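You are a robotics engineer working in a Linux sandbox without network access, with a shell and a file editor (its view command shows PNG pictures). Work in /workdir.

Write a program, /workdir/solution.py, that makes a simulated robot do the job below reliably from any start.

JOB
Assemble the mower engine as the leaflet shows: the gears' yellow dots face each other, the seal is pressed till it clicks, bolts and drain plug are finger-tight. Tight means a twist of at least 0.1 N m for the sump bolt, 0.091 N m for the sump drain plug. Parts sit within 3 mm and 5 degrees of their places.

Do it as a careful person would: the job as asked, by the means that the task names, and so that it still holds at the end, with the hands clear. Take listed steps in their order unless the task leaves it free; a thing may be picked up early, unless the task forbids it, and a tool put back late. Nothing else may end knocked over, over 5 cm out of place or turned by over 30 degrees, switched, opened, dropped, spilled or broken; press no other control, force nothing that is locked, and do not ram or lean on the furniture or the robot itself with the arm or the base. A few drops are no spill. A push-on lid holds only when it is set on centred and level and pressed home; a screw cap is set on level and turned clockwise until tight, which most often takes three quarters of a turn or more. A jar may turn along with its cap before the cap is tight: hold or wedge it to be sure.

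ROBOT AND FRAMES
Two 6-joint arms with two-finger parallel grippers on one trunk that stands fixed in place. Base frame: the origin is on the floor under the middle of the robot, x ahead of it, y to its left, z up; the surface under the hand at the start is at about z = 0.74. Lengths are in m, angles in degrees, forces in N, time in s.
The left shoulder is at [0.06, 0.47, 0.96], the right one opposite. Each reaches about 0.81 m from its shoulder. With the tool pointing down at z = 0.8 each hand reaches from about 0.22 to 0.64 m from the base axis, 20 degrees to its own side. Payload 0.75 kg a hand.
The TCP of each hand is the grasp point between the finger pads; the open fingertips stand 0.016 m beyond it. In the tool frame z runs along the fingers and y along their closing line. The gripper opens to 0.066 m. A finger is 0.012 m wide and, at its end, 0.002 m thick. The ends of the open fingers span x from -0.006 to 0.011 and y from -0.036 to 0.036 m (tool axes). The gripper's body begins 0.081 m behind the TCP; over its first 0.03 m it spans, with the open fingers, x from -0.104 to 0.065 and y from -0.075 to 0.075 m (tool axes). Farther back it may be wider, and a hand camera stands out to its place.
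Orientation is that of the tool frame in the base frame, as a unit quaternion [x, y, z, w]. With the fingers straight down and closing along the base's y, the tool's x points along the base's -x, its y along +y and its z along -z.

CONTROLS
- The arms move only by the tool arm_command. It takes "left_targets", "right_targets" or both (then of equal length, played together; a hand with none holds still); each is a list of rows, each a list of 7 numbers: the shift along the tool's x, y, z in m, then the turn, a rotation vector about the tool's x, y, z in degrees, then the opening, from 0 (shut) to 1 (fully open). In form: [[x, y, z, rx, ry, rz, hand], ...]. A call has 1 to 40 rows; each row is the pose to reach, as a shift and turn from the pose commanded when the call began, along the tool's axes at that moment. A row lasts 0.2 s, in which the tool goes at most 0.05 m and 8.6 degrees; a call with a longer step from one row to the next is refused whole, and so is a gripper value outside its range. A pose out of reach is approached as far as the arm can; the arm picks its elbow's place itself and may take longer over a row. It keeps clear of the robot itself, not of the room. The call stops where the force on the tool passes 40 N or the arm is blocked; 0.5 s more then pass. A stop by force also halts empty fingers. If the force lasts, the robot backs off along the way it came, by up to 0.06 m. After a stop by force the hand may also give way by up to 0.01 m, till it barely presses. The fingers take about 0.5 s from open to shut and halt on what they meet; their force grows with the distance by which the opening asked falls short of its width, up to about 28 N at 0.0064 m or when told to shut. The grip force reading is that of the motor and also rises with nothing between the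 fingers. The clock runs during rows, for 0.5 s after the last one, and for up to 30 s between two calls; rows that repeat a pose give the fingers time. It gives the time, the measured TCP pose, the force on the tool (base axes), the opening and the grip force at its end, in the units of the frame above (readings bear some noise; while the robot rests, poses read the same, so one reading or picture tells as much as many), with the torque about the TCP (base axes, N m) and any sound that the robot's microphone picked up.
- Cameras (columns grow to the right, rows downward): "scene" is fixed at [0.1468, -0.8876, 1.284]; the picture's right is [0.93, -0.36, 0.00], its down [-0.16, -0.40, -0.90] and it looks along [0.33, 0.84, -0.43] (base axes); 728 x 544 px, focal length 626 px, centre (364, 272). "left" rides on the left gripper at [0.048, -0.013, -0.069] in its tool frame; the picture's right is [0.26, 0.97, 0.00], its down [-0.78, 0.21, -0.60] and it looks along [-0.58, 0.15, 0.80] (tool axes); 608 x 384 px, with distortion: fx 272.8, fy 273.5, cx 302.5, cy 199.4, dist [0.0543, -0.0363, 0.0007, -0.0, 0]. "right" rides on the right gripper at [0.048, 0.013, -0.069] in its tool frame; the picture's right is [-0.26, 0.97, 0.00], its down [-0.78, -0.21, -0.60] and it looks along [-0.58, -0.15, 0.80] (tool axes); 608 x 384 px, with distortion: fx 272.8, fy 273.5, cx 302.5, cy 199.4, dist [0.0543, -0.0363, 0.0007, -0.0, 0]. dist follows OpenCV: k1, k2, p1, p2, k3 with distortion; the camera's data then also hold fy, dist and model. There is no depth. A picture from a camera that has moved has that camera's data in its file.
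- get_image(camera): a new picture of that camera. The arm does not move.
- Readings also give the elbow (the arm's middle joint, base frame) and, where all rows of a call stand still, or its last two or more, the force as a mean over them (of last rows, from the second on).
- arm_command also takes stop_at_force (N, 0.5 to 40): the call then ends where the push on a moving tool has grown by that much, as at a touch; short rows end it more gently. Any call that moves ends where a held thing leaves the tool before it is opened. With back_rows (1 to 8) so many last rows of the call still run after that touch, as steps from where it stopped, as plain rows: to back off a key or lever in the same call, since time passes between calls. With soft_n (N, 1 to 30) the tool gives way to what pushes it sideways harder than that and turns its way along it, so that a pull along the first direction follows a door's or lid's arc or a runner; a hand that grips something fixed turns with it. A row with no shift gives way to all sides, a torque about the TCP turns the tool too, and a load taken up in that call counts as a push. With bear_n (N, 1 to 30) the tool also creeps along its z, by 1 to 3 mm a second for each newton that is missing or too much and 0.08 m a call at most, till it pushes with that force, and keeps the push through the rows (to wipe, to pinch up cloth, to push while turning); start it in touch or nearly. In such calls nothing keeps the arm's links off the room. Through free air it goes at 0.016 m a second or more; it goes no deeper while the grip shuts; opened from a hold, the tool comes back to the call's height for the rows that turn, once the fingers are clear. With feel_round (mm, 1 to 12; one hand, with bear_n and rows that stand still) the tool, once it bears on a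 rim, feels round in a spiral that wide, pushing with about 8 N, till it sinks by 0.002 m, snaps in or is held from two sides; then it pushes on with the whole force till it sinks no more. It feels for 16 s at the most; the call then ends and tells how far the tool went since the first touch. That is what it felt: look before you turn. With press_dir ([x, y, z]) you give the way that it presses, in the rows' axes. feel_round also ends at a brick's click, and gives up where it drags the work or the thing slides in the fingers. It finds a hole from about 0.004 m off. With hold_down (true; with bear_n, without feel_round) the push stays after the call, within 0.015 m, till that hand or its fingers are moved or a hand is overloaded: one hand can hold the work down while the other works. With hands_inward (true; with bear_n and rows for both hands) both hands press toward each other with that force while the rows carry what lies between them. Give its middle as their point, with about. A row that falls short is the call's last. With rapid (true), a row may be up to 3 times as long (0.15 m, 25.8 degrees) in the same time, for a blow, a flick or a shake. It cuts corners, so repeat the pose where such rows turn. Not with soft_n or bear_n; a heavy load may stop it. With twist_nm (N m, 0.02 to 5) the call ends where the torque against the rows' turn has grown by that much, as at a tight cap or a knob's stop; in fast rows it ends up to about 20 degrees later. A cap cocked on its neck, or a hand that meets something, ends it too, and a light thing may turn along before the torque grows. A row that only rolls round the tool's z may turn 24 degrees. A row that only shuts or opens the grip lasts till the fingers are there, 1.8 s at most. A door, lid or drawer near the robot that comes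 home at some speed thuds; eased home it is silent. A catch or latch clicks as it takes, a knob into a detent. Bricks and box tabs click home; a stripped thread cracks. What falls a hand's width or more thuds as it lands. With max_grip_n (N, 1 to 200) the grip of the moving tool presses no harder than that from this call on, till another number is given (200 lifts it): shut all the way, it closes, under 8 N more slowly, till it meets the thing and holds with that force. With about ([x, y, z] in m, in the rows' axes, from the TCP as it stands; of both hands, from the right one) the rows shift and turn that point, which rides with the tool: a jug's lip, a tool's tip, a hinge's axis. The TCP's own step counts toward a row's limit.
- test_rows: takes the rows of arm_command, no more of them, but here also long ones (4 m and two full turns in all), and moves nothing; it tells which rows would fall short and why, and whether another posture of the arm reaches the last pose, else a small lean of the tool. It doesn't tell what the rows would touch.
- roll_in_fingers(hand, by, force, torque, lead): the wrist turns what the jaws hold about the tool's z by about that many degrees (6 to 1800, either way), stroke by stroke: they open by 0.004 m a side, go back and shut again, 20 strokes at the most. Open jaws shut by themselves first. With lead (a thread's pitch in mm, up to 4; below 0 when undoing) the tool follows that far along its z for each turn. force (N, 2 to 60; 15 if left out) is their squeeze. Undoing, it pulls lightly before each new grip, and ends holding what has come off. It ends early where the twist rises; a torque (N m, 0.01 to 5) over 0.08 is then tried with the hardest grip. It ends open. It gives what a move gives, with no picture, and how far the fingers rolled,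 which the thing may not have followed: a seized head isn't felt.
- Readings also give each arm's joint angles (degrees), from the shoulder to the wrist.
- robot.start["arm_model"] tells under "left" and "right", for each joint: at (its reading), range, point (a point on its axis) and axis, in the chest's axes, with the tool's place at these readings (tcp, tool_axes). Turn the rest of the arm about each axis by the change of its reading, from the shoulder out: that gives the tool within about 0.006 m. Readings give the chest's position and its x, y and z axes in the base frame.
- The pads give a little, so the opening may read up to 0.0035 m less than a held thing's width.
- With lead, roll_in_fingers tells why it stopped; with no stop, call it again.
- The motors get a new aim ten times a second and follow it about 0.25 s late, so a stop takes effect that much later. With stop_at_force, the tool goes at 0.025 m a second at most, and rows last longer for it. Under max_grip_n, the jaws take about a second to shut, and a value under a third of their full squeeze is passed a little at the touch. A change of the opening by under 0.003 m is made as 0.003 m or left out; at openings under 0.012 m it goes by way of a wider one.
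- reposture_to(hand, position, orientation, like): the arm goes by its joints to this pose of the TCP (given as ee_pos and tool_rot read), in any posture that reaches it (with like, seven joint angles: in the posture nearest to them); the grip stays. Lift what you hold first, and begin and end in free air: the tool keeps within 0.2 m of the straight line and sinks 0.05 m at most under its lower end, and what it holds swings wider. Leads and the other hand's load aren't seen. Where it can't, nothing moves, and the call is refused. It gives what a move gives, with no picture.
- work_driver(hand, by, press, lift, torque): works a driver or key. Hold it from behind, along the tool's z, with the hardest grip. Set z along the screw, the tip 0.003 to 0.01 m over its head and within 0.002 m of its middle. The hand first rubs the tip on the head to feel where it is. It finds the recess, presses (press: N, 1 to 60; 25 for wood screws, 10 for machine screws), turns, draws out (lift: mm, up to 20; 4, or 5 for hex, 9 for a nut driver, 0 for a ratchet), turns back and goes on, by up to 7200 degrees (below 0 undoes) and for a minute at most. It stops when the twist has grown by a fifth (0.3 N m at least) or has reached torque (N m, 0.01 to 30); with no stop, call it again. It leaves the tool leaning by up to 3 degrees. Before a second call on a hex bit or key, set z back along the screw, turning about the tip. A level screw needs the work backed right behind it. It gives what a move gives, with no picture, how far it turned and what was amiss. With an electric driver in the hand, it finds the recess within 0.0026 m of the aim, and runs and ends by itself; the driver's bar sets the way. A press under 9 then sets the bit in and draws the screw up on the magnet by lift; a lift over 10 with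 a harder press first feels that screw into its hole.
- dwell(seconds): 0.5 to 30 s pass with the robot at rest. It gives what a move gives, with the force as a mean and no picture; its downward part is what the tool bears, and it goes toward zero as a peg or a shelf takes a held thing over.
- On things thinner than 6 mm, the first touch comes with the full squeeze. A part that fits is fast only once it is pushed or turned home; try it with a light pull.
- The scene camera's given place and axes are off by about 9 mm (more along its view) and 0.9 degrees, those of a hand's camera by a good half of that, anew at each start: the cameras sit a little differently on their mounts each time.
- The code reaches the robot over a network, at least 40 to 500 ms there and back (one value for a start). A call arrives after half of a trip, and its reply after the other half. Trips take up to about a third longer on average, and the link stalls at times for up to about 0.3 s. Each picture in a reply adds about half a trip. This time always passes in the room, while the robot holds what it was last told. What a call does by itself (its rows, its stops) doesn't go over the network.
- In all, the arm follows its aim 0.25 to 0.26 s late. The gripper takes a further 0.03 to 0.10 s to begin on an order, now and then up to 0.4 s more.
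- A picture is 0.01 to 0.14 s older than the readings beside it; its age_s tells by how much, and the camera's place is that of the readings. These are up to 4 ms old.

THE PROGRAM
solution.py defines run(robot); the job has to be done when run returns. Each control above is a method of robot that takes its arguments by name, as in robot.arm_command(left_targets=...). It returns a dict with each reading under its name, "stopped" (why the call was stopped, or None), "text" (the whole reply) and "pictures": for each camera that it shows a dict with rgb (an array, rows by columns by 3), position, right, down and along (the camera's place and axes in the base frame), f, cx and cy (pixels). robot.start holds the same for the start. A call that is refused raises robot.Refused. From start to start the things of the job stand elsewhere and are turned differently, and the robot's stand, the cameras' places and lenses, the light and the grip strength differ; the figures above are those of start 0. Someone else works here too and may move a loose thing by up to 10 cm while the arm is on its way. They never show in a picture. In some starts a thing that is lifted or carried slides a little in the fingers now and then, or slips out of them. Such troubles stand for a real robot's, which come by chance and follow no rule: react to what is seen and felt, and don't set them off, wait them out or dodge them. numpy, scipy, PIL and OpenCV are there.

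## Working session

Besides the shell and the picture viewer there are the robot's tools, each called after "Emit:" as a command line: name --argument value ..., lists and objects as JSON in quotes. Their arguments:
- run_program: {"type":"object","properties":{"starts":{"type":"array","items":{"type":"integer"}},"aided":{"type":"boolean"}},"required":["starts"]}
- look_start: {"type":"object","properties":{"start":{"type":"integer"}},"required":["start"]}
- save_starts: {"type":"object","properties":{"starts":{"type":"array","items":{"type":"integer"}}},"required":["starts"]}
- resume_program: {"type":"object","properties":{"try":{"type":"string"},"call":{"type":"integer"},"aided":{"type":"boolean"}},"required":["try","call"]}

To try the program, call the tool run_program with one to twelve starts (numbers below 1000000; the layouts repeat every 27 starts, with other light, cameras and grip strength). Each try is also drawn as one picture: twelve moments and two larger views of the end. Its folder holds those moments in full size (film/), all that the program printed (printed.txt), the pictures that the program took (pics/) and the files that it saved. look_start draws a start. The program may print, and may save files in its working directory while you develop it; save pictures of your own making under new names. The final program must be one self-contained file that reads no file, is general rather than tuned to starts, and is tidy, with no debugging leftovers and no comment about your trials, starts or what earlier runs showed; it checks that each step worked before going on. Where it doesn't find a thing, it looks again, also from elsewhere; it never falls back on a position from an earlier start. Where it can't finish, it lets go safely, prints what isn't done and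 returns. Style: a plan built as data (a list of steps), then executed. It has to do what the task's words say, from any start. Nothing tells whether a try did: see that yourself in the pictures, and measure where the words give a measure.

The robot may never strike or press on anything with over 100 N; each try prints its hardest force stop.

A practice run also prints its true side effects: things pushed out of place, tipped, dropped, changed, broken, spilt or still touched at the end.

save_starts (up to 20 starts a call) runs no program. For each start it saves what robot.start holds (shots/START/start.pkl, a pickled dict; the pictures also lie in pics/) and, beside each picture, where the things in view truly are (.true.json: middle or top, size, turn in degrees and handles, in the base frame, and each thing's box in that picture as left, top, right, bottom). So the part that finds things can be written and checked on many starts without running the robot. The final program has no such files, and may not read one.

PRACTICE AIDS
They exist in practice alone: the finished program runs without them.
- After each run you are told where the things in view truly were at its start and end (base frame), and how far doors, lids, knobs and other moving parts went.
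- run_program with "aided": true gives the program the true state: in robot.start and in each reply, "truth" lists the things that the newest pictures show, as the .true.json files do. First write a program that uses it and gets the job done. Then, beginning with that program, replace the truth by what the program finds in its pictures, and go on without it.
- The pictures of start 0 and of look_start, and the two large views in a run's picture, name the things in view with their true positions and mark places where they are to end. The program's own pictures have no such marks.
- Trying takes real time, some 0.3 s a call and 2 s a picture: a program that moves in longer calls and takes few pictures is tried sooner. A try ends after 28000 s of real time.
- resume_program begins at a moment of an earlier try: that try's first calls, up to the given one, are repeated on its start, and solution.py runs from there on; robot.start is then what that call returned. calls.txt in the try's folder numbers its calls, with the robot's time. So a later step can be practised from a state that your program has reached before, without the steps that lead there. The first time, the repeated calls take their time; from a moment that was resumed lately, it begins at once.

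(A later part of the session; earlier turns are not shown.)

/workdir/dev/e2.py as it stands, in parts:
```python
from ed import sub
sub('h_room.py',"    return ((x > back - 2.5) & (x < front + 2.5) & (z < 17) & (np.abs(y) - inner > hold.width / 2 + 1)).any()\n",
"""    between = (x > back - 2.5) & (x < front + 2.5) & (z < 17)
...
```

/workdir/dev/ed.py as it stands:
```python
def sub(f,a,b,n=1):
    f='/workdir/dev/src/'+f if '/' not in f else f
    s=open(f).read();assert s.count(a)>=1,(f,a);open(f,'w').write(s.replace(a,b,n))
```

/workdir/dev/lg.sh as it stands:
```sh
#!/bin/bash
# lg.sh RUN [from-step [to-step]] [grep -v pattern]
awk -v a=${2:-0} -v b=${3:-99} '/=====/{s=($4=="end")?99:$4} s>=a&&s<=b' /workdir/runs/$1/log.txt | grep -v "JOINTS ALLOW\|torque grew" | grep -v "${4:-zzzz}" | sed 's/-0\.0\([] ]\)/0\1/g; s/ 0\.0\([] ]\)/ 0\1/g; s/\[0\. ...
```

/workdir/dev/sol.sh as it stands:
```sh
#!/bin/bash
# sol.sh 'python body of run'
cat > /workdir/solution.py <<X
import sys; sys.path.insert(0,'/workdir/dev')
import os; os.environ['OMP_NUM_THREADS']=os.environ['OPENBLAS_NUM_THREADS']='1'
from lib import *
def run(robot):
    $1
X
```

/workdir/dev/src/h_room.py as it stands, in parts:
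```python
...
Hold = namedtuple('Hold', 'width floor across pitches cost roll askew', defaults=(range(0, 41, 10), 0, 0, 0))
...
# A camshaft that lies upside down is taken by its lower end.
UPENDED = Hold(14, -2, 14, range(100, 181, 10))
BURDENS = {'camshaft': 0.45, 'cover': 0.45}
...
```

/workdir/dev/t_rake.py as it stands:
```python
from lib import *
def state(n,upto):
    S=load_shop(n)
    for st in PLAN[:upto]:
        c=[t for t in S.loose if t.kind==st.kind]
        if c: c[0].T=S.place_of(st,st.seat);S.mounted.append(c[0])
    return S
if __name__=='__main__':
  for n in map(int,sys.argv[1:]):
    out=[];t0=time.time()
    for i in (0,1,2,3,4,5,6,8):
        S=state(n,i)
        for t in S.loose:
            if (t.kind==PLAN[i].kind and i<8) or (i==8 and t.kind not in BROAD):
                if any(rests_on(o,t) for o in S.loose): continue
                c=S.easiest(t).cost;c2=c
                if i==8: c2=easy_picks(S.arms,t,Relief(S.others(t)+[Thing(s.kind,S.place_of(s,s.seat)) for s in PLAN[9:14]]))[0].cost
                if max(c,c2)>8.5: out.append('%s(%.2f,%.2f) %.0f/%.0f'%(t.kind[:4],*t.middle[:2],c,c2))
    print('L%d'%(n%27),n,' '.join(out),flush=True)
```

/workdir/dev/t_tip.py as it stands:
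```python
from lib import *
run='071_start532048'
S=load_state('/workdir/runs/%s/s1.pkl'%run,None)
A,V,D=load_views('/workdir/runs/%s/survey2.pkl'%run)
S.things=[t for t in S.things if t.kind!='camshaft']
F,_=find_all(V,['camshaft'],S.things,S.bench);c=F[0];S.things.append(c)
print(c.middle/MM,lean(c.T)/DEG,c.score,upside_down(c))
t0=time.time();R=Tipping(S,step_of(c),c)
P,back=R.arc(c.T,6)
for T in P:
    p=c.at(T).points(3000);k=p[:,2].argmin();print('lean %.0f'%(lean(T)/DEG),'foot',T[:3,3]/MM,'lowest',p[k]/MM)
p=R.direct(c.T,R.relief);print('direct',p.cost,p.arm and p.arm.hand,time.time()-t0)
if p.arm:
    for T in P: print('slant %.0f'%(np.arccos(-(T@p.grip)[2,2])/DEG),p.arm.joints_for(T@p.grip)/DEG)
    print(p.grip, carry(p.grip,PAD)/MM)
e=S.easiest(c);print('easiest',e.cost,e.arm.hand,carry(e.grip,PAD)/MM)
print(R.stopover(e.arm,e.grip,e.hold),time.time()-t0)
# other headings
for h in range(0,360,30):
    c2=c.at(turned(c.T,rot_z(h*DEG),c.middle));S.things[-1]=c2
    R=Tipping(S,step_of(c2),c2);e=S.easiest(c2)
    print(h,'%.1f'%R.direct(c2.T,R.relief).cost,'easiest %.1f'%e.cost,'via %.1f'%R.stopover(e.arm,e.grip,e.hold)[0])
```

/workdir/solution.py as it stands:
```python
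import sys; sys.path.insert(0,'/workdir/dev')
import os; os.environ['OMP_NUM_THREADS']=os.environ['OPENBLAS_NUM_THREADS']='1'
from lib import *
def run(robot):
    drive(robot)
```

```bash
cd /workdir; cat dev/src/g_find.py | sed -n 1,335p
```

```text
# ---------------------------------------------------------------------------- finding things

# Chromas against that of the bench, and how widely each strays.
GREY, BLUE, GREEN = (-0.24, -0.25, 0.13), (-0.85, -0.72, 0.4), (-0.7, 0.12, 0.3)
YELLOW, RED, WOODEN = (-0.05, 0.52, 0.2), (0.3, -0.2, 0.3), (-0.03, 0.08, 0.2)

# How a kind looks: its colour, how many times it repeats in a turn (0: round), the leans (degrees)
# at which it comes to rest, the score of its edges when it fits, and the radius (mm) of its dot.
Looks = namedtuple('Looks', 'colour repeats leans score dot', defaults=(0,))
LOOKS = {
    'crankcase': Looks(GREY, 1, (0,), 0.78), 'leaflet': Looks(GREY, 1, (0,), 0.7), 'cover': Looks(GREY, 1, (0,), 0.78),
    'gasket': Looks(GREEN, 1, (0,), 0.85), 'camshaft': Looks(GREY, 1, (0, 49.5, 140), 0.55, 34),
    'pulley': Looks(YELLOW, 0, (0,), 0.79), 'bearing': Looks(RED, 0, (0,), 0.85), 'washer': Looks(YELLOW, 0, (0,), 0.88),
    'sleeve': Looks(BLUE, 0, (0, 90), 0.8), 'timing gear': Looks(GREY, 1, (0,), 0.55, 16.6), 'seal': Looks(GREY, 0, (0,), 0.86),
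    'governor gear': Looks(GREY, 2, (0,), 0.45), 'plug': Looks(YELLOW, 6, (0, 104, 55), 0.58),
    'rack': Looks(WOODEN, 1, (0,), 0.85), 'gasket stand': Looks(WOODEN, 2, (0,), 0.75), 'washer stand': Looks(WOODEN, 2, (0,), 0.65),
    'bolt': Looks(GREY, 6, (82,), 0.58), 'dowel': Looks(GREY, 0, (0, 90), 0.65),
}
FIXTURES = ('crankcase', 'leaflet', 'rack', 'gasket stand', 'washer stand')
KEYED, THREADED, BROAD = ('timing gear', 'camshaft', 'gasket', 'cover'), ('bolt', 'plug'), ('gasket', 'cover')
SLIM, THIN = ('sleeve', 'dowel', 'bolt', 'plug'), ('washer', 'gasket')
EVERYTHING = [*LOOKS, 'bolt', 'bolt', 'bolt', 'dowel']
NEXT_TEETH = np.arange(-8, 9) * DEG


def feet(kind):
    """The points of a part that have to find their holes or pins."""
    return np.c_[DOWELS_AT, [0, 0]] * MM if kind in BROAD else np.zeros((1, 3))


def likeness(tint, colour):
    u, v = tint[..., 0] - colour[0], tint[..., 1] - colour[1]
    # Bare metal may mirror a bluish light.
    bluish = np.clip(-0.4 * u - 0.92 * v, 0, 0.15 * (colour is GREY))
    return np.exp(-((u + 0.4 * bluish) ** 2 + (v + 0.92 * bluish) ** 2) / (2 * colour[2] ** 2))


def upside_down(thing):
    return thing.kind == 'camshaft' and lean(thing.T) > 90 * DEG


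def set_on_bench(thing):
    """The thing, turned as it is, resting on the bench with its middle over the origin."""
    return thing.at(shifted(thing.T, [*-thing.middle[:2], BENCH - thing.points(3000)[:, 2].min()]))


class Plan:
    """The bench from above, layer by layer: the level edges and the colours that the pictures agree on."""

    def __init__(self, views, corner, size):
        self.views, self.corner, self.shape = views, np.array(corner), np.round(np.divide(size, 2 * MM)).astype(int) * 2
        self.layers, self.open = {}, np.ones(self.shape, np.float32)

    def cells(self, points):
        return np.round((points[..., :2] - self.corner) / MM).astype(np.int32)

    def bench(self):
        """The corners of the bench's top, by its colour and its edges."""
        layer, options = self.layer(0, 2), []
        wood = np.clip(layer[..., 2] * 8 + 1, -1, 1) * np.any(layer != 0, -1)
        for turn in np.arange(-2, 2.1, 0.4) * DEG:
            corners = np.array([(1, 1), (1, -1), (-1, -1), (-1, 1)]) * BENCH_SIZE / 2 @ rot_z(turn)[:2, :2].T
            inside, sides = np.zeros((2, 321, 521), np.float32)
            cells = np.round(corners[:, ::-1] / (2 * MM)).astype(np.int32) + [260, 160]
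            cv2.fillConvexPoly(inside, cells, 1)
            for k in range(4):
                cv2.line(sides, cells[k - 1], cells[k], (-1) ** k)
            score = sum(cv2.filter2D(image, -1, kernel / np.abs(kernel).sum(), borderType=cv2.BORDER_CONSTANT)
                        for image, kernel in ((wood, inside), (layer[..., 0], sides)))
            options.append((score.max(), corners + self.corner + np.array(np.unravel_index(score.argmax(), score.shape)) * 2 * MM))
        return max(options, key=lambda option: option[0])[1]

    def restrict(self, outline, inside):
        """From now on looks only well inside a convex outline, or well outside it."""
        mask = cv2.fillConvexPoly(np.zeros(self.shape, np.uint8), cv2.convexHull(self.cells(outline)[:, ::-1].copy()), 1)
        self.open *= mask if inside else 1 - cv2.dilate(mask, np.ones((7, 7)))

    def layer(self, height, cell=1):
        """Edges as vectors of twice their angle, and tints, at this many millimetres."""
        if (height, cell) not in self.layers:
            self.layers[height, cell] = self.gather(height) if cell == 1 else \
                cv2.GaussianBlur(self.layer(height), (0, 0), 1.2)[::cell, ::cell] * np.float32([2, 2, 1, 1])
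        return self.layers[height, cell]

    def gather(self, height):
        total = np.zeros((*self.shape, 5), np.float32)
        for view in self.views:
            over = view.eye[2] - BENCH - height * MM
            first, last = (np.clip((view.eye[:2] + k * over - self.corner) / MM, 0, self.shape).astype(int) for k in (-1.3, 1.3))
            if (last - first).min() < 8:
                continue
            corner = self.corner + first * MM
            top, valid = view.plan_view(corner, last - first, MM, BENCH + height * MM)
            smooth = cv2.GaussianBlur(np.sqrt(top + np.float32(6)) @ Sighting.BLEND.T, (0, 0), 0.7)
            dx, dy = (cv2.Sobel(smooth, cv2.CV_32F, k, 1 - k, scale=1 / 8) for k in (0, 1))
            xx, xy, yy = (np.einsum('ijk,ijk->ij', a, b) for a, b in ((dx, dx), (dx, dy), (dy, dy)))
            x, y = (((corner[k] - view.eye[k] + np.arange((last - first)[k]) * MM) / over) ** 2 for k in (0, 1))
            weight = (valid / (1 + x[:, None] + y) ** 3 / over ** 2).astype(np.float32)
            share = weight / (xx + yy + 0.1)
            total[first[0]:last[0], first[1]:last[1]] += np.dstack(
                [(yy - xx) * share, -2 * xy * share, view.tint(top)[..., :2] * weight[..., None], weight])
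        return total[..., :4] / (total[..., 4:] + 0.1)

    def match(self, thing, cell):
        """How well a thing's edges and colour fit with it over each cell instead of over the origin."""
        half = int(thing.radius / MM / cell) + 8

        def stamp(points, values):
            kernel = np.zeros((2 * half + 1,) * 2, np.float32)
            np.add.at(kernel, tuple(np.round(points[:, :2] / MM / cell).astype(int).T + half), values)
            return kernel

        def layer_of(points):
            return int(np.median(points[:, 2] - BENCH) / MM / 4 + 0.5) * 4

        points, along = thing.shape.outline(carry(inverse(thing.T), thing.middle + UP))
        points, along = carry(thing.T, points), along @ thing.T[:3, :3].T
        height = layer_of(points)
        near = np.abs(points[:, 2] - BENCH - height * MM) < 6 * MM
        layer, angle = self.layer(height, cell), 2 * bearing(along[near].T)
        body = thing.points(20000)
        inside = (stamp(body[np.abs(body[:, 2] - BENCH - height * MM) < 10 * MM], 1) > 0).astype(np.float32)
        whole = (stamp(body, 1) > 0).astype(np.float32)
        around = cv2.dilate(whole, np.ones((3, 3)), iterations=5) - cv2.dilate(whole, np.ones((3, 3)))
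        colour = LOOKS[thing.kind].colour
        terms = [(likeness(layer[..., 2:], colour) * (colour is not WOODEN), inside / inside.sum() - 0.8 * around / around.sum()),
                 (layer[..., 0], stamp(points[near], np.cos(angle) / len(angle))),
                 (layer[..., 1], stamp(points[near], np.sin(angle) / len(angle)))]
        mask = self.open[::cell, ::cell]
        return mask * sum(cv2.filter2D(image * mask, -1, kernel, borderType=cv2.BORDER_CONSTANT) for image, kernel in terms)

    def guesses(self, kind, tilt, known):
        """The likeliest poses of a kind at one lean, apart from where known things are."""
        looks, size = LOOKS[kind], Thing(kind, pose()).radius
        cell = 2 if size > 30 * MM else 1
        if looks.dot and not tilt:
            turns = np.arange(3) * 1.35 / looks.dot
        elif tilt or (looks.repeats and size > 20 * MM):
            turns = np.arange(0, 2 * np.pi / (1 if tilt else looks.repeats), np.clip(4 * MM / size, 2.5 * DEG, 15 * DEG))
        else:
            turns = [0.0]
        trials = [set_on_bench(Thing(kind, pose(rotation=rot_z(turn) @ rot_y(tilt)))) for turn in turns]
        best, which = -1.0, 0
        for i, trial in enumerate(trials):
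            score = self.match(trial, cell)
            best, which = np.maximum(best, score), np.where(score > best, i, which)
        peaks = np.argwhere((best == cv2.dilate(best, np.ones((13, 13)))) & (best > 0.1))
        for peak in peaks[np.argsort(-best[tuple(peaks.T)])]:
            trial, place = trials[which[tuple(peak)]], self.corner + peak * cell * MM
            if overlap(trial.at(shifted(trial.T, [*place, 0 if kind in FIXTURES else 14 * MM])), known) < 0.3:
                yield trial.at(shifted(trial.T, [*place, 0]))


def overlap(thing, others):
    """The share of a thing that lies in others."""
    points = thing.points(150)
    inside = np.zeros(len(points), bool)
    for other in others:
        if other is not thing and norm(other.middle - thing.middle) < other.radius + thing.radius:
            inside |= other.holds(points)
    return inside.mean()


def rests_on(thing, other):
    covered = np.any([thing.holds(other.points() + UP * rise * MM) for rise in range(1, 8)], axis=0)
    return thing.middle[2] > other.middle[2] + MM and covered.mean() > 0.015


def tints(points, sights, others):
    """The mean tint at each of these points with how often it is washed out by glare, and which of them are seen."""
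    total, count = np.zeros((len(points), 4)), np.zeros(len(points))
    for s in sights:
        seen = visible(points, s.view, others)
        rgb = sample(s.view.rgb, s.view.project(points[seen]))
        total[seen] += np.c_[s.view.tint(rgb), rgb.max(1) > 245]
        count += seen
    return total / np.maximum(count, 1)[:, None], count > 0


def spun(T, angle):
    return T @ pose(rotation=rot_z(angle))


def face_dot(thing, sights, others):
    """Turns a gear's pose so that its dot lies on the spot that is brighter and yellower than both its sides."""
    turns, radius = np.arange(0, 360, 2) * DEG, LOOKS[thing.kind].dot
    ring = np.c_[circle(radius * MM, count=180), np.full(180, thing.shape.faces[:, 2].min() + MM)]
    tint, seen = tints(carry(thing.T, ring), sights, others)
    shine, aside = np.where(seen, tint[:, 1] + tint[:, 2], -np.inf), round(5.5 / radius / (2 * DEG))
    sides = np.maximum(np.roll(shine, aside), np.roll(shine, -aside))
    dot = np.maximum(shine - np.maximum(sides, np.median(shine[seen]) if seen.any() else 0) - 0.15, 0)
    peak = turns[(dot + np.roll(dot, 1) + np.roll(dot, -1)).argmax()]
    near = wrap(turns - peak)
    weight = dot * (np.abs(near) < 4.5 / radius)
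    face_dot.last = dot.max(), dot[np.abs(near) > 8 / radius].max()  #dev
    return spun(thing.T, peak + (weight @ near) / (weight.sum() + 1e-9)), dot.max() > 0.1


def rate(thing, sights, others):
    """About 1 for a thing whose edges and colour the pictures show."""
    looks = LOOKS[thing.kind]
    body = thing.shape.faces if lean(thing.T) < 0.3 else thing.shape.cloud[::len(thing.shape.cloud) // 150 | 1]
    tint, seen = tints(carry(thing.T, body) + 0.5 * MM * UP, sights, [o for o in others if o is not thing])
    colour = np.maximum(likeness(tint, looks.colour), 0.7 * tint[:, 3])[seen].mean() if seen.any() else 0.0
    thing.parts = search([thing.T], sights)[1], colour  #dev
    return search([thing.T], sights)[1] / looks.score * min(1.0, 0.3 + colour / (0.7 if looks.colour is not RED else 0.5))


def fit(thing, views, others, reach=4 * MM, rises=(0,), respin=True):
    """The thing where the pictures show it, within reach of where it is thought to be."""
    looks, fitted = LOOKS[thing.kind], thing.at(thing.T)
    others = [o for o in others if o is not thing]
    lying, grain = lean(thing.T) > 20 * DEG, max(MM, reach / 5)
    sights = sightings(fitted, views, others, reach + max(rises) + thing.radius / 5)
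    if not sights:
        return fitted
    poses = [fitted.T]
    if lying or (looks.repeats and not looks.dot and thing.radius > 20 * MM):
        poses = [turned(fitted.T, rot_z(k * grain / thing.radius), thing.middle) for k in range(-3, 4)]
    if respin and looks.dot:
        poses = [spun(T, k * 0.6 / looks.dot) for T in poses for k in range(-3, 5)][::3 if lying else 2]
    fitted.T, _ = search(poses, sights, lattice(reach, grain, rises), grain)
    dotted = True
    for _ in range(2):
        if respin and looks.dot and not upside_down(thing):
            fitted.T, dotted = face_dot(fitted, sights, others)
        elif respin and (looks.dot or looks.repeats > 1) and looks.colour is not WOODEN:
            turns = np.arange(0, 360 / looks.repeats, 7 if looks.dot else 12) * DEG
            fitted.T, _ = search([spun(fitted.T, turn) for turn in turns], sights, lattice(MM, MM))
        sights = sightings(fitted, views, others)
        if looks.dot:
            fitted.T, _ = search([spun(fitted.T, turn) for turn in NEXT_TEETH], sights, lattice(0.5 * MM, 0.5 * MM))
        raised = len(sights) > 1 and (lying or fitted.T[2, 3] > BENCH + MM)
        likely = freedom((2, 2, 1.5 if raised else 0.2), (2, 2, 3) if raised else (0, 0, 3 * bool(looks.repeats)))
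        if lying and looks.repeats:
            likely = np.vstack([likely, np.r_[0, 0, 0, fitted.T[:3, 2] * 4 * DEG]])
        fitted.T = refine(fitted.T, sights, likely)
    fitted.score = rate(fitted, sights, others) * (1.0 if dotted else 0.7)
    return fitted


def perches(gasket):
    """The poses of the gasket on its seat, and with either eye or both on top of a dowel."""
    yield gasket.T
    first, second = carry(gasket.T, feet(gasket.kind))
    for (one, other), roll in itertools.product(np.array([(11, 0), (0, 11), (11, 11)]) * MM, np.arange(-8, 9, 4) * DEG):
        along = unit(second - first + UP * (other - one))
        yield shifted(turned(gasket.T, rot(along * roll) @ righting(unit(second - first), along), first), UP * one)


def fit_on_axis(thing, views, others, highest):
    """The thing where the pictures show it: in its place, or up to so much above it."""
    if thing.kind == 'gasket':
        poses, turns = perches(thing), np.arange(-3, 4) * DEG
        steps, grain, likely = lattice(6 * MM, 1.5 * MM), 2 * MM, freedom((3, 3, 3), (3, 3, 2))
    else:
        poses = [shifted(thing.T, UP * rise) for rise in np.arange(0, highest + 3 * MM, 6 * MM)]
        turns = NEXT_TEETH if thing.kind in KEYED else np.arange(0, 60 if thing.kind in THREADED else 1, 10) * DEG
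        steps, grain = lattice(0.5 * MM, 0.5 * MM, np.arange(-3, 4) * MM), MM
        likely = freedom((0.4, 0.4, 2), (0.2, 0.2, 2 * bool(LOOKS[thing.kind].repeats)))
    fits = []
    for T in poses:
        seen = thing.at(T)
        sights = sightings(seen, views, others, 12 * MM)
        if T[2, 3] - thing.T[2, 3] > {'washer': 10 * MM, 'seal': 3 * MM}.get(thing.kind, np.inf):
            # It may hang askew on the shaft.
            tilts = [turned(T, rot(level(way * DEG) * tilt * DEG), seen.middle) for way in range(0, 360, 30) for tilt in (8, 16)]
            seen.T = refine(search([T, *tilts], sights, steps, grain)[0], sights, freedom((1.5, 1.5, 2), (6, 6, 0)), (5, 3, 2, 1.5))
        else:
            seen.T = refine(search([spun(T, turn) for turn in turns], sights, steps, grain)[0], sights, likely)
        seen.score = rate(seen, sightings(seen, views, others), others) - 0.04 * bool(fits)
        fits.append(seen)
    return max(fits, key=lambda seen: seen.score)


def headed(camshaft, views, others):
    """A lying camshaft turned the way that the pictures show; its teeth would mislead this search."""
    plain = Thing('plain camshaft', camshaft.T)
    for turns, reach, grain in ((range(-48, 49, 12), 15 * MM, 3 * MM), (range(-9, 10, 3), 4.5 * MM, 1.5 * MM)):
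        poses = [turned(plain.T, rot_z(turn * DEG), plain.middle) for turn in turns]
        plain.T, _ = max((search([T], sightings(plain.at(T), views, others, 25 * MM, 4), lattice(reach, grain), grain) for T in poses),
                         key=lambda found: found[1])
    return camshaft.at(refine(plain.T, sightings(plain, views, others), freedom((2, 2, 0.5), (1, 1, 3))))


def find(plan, kind, count, known):
    """The best fitting things of a kind, best first, that do not lie in known things or in each other."""
    size = Thing(kind, pose()).radius
    fits, found = [], []
    for tilt in LOOKS[kind].leans:
        for guess in itertools.islice(plan.guesses(kind, tilt * DEG, known), count + (3 if size > 80 * MM else 12 if size > 20 * MM else 20)):
            guess = headed(guess, plan.views, known) if kind == 'camshaft' and tilt else guess
            thing = fit(guess, plan.views, known)
            if kind not in FIXTURES and (thing.score < 0.93 or overlap(thing, known) > 0.1):
                fits.append(fit(guess, plan.views, known, rises=np.arange(0, 25, 2) * MM))
                fits[-1].score *= 0.95
            fits.append(thing)
            found = []
            for thing in sorted(fits, key=lambda t: -t.score):
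                if overlap(thing, known + found) < 0.3 and not any(other.surrounds(thing.middle) for other in known + found):
                    found.append(thing)
            if sum(thing.score > 0.85 for thing in found) >= count:
                return found
    return found


def facing_robot(leaflet):
    """The leaflet is found by its foot, which looks the same from behind."""
    return leaflet if leaflet.T[0, 0] > 0 else leaflet.at(turned(leaflet.T, rot_z(np.pi), leaflet.middle))


def stand_under(gasket):
    return Thing('gasket stand', pose([*carry(gasket.T, [3 * MM, -25 * MM, 0])[:2], BENCH], rot_z(bearing(gasket.T[:, 0]))))


def find_all(views, kinds, known, bench=None, corner=(0.2, -0.7), size=(0.72, 1.4)):
    """Things of these kinds beside the known ones, and the bench's outline."""
    plan, found = Plan(views, corner, size), []
    bench = plan.bench() if bench is None else bench
    plan.restrict(bench + unit(bench - bench.mean(0)) * 12 * MM, inside=True)
    for kind in sorted(set(kinds), key=list(LOOKS).index):
        for leaflet in (thing for thing in known + found if thing.kind == 'leaflet'):
            plan.restrict(leaflet.points(20000), inside=False)
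        count = list(kinds).count(kind)
        if kind == 'gasket stand':
            fits = [fit(stand_under(thing), views, known + found) for thing in found if thing.kind == 'gasket']
        else:
            fits = find(plan, kind, count, known + found)
        report(kind, count, fits)  #dev
        found += [facing_robot(thing) if kind == 'leaflet' else thing
                  for thing in fits[:count] if thing.score > (0.65 if kind in FIXTURES else 0.55)]
    return found, bench
```

```bash
cd /workdir/dev; export OMP_NUM_THREADS=1; python - <<'E'
from ed import sub
sub('h_room.py',"UPENDED = Hold(14, -2, 14, range(100, 181, 10))","UPENDED = Hold(14, 0, 14, range(100, 181, 10))")
E
sed -i 's/^if p.arm:/if np.isfinite(p.cost):/' t_tip.py; python t_tip.py;  W=170 ./lg.sh 071_start532048 100 200 'haul\|bear \|stroke' | head -30
```

```text
[ 717.27 -330.45  772.5 ] 139.7777613523142 0.7252275133995568 True
lean 140 foot [ 736.54 -345.64  801.51] lowest [ 736.42 -345.28  741.  ]
lean 127 foot [ 746.8  -353.73  799.81] lowest [ 736.03 -344.97  740.91]
lean 114 foot [ 756.68 -361.52  795.13] lowest [ 735.82 -344.8   740.84]
lean 101 foot [ 765.67 -368.6   787.72] lowest [ 735.78 -344.77  740.81]
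lean 88 foot [ 773.31 -374.63  778.39] lowest [ 735.93 -344.89  741.24]
lean 75 foot [ 779.21 -379.28  768.41] lowest [ 743.95 -348.46  741.34]
direct inf left 0.1952195167541504
easiest 7.927440794387326 right [ 1.43 -0.83  8.16]
(np.float64(6.980348104491824), array([[-0.31, -0.95,  0.09,  0.35],
       [-0.71,  0.29,  0.64, -0.09],
       [-0.63,  0.13, -0.76,  0.8 ],
       [ 0.  ,  0.  ,  0.  ,  1.  ]])) 1.5158064365386963
0 inf easiest 7.9 via 7.0
30 inf easiest 7.2 via 6.6
60 inf easiest 7.3 via 7.2
90 inf easiest 7.9 via 5.0
120 inf easiest 9.0 via 7.7
150 11.8 easiest 9.9 via 7.2
180 inf easiest 8.8 via 5.5
210 inf easiest 5.0 via 4.6
240 inf easiest 5.0 via 4.6
270 inf easiest 6.7 via 4.9
300 14.3 easiest 9.7 via 8.4
330 inf easiest 9.1 via 8.0
```

```bash
cd /workdir; grep -n "=====" runs/071_start532048/log.txt | head -4; dev/sol.sh "drive(robot,'071_start532048/s1',[1])"
```

```text
2:  76   149 ===== 0 timing gear real 457 cpu 78
18: 112   227 ===== 1 camshaft real 554 cpu 80
77: 543  1224 ===== 2 governor gear real 1768 cpu 289
99: 591  1305 ===== 3 sleeve real 1866 cpu 292
```

Emit:
resume_program --try "071_start532048" --call 112

```text
start 532048: the program ran to its end; ended at 1113 s after 267 calls; force stops 0; side effects: none; picture: runs/072_start532048/film.png
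truly, at the start (base frame, m): timing gear middle [0.356, -0.068, 0.747], turned -91.0 degrees; camshaft middle [0.636, -0.264, 0.778], turned 152.0 degrees; governor gear middle [0.46, -0.356, 0.749], turned 14.0 degrees; governor sleeve middle [0.325, -0.381, 0.749], turned 155.0 degrees; thrust washer middle [0.378, -0.148, 0.741], turned -40.0 degrees; ball bearing middle [0.589, 0.002, 0.746], turned 58.0 degrees; dowel pin middle [0.305, 0.178, 0.75], turned -106.0 degrees; dowel pin middle [0.306, -0.012, 0.75], turned 57.0 degrees; sump gasket middle [0.393, 0.336, 0.755], turned -74.0 degrees; sump cover middle [0.645, 0.458, 0.76], turned 118.0 degrees; drive pulley middle [0.348, -0.319, 0.751], turned 129.0 degrees; oil seal middle [0.308, -0.239, 0.744], turned -111.0 degrees; sump drain plug middle [0.31, -0.124, 0.75], turned -112.0 degrees; sump bolt middle [0.446, -0.021, 0.746], turned -175.0 degrees; sump bolt middle [0.323, 0.081, 0.746], turned -143.0 degrees; sump bolt middle [0.465, -0.182, 0.747], turned -123.0 degrees
truly, at the end (base frame, m): timing gear middle [0.445, 0.135, 0.809], turned -65.0 degrees; camshaft middle [0.47, 0.082, 0.804], turned -66.0 degrees; governor gear middle [0.46, -0.356, 0.749], turned 14.0 degrees; governor sleeve middle [0.325, -0.381, 0.749], turned 155.0 degrees; thrust washer middle [0.378, -0.148, 0.741], turned -40.0 degrees; ball bearing middle [0.589, 0.002, 0.746], turned 58.0 degrees; dowel pin middle [0.305, 0.178, 0.75], turned -106.0 degrees; dowel pin middle [0.306, -0.012, 0.75], turned 57.0 degrees; sump gasket middle [0.393, 0.336, 0.755], turned -74.0 degrees; sump cover middle [0.645, 0.458, 0.76], turned 118.0 degrees; drive pulley middle [0.348, -0.319, 0.751], turned 129.0 degrees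; oil seal middle [0.308, -0.239, 0.744], turned -111.0 degrees; sump drain plug middle [0.31, -0.124, 0.75], turned -112.0 degrees; sump bolt middle [0.446, -0.021, 0.746], turned -175.0 degrees; sump bolt middle [0.323, 0.081, 0.746], turned -143.0 degrees; sump bolt middle [0.465, -0.182, 0.747], turned -123.0 degrees
Trouble: the camshaft is not where it was.
```

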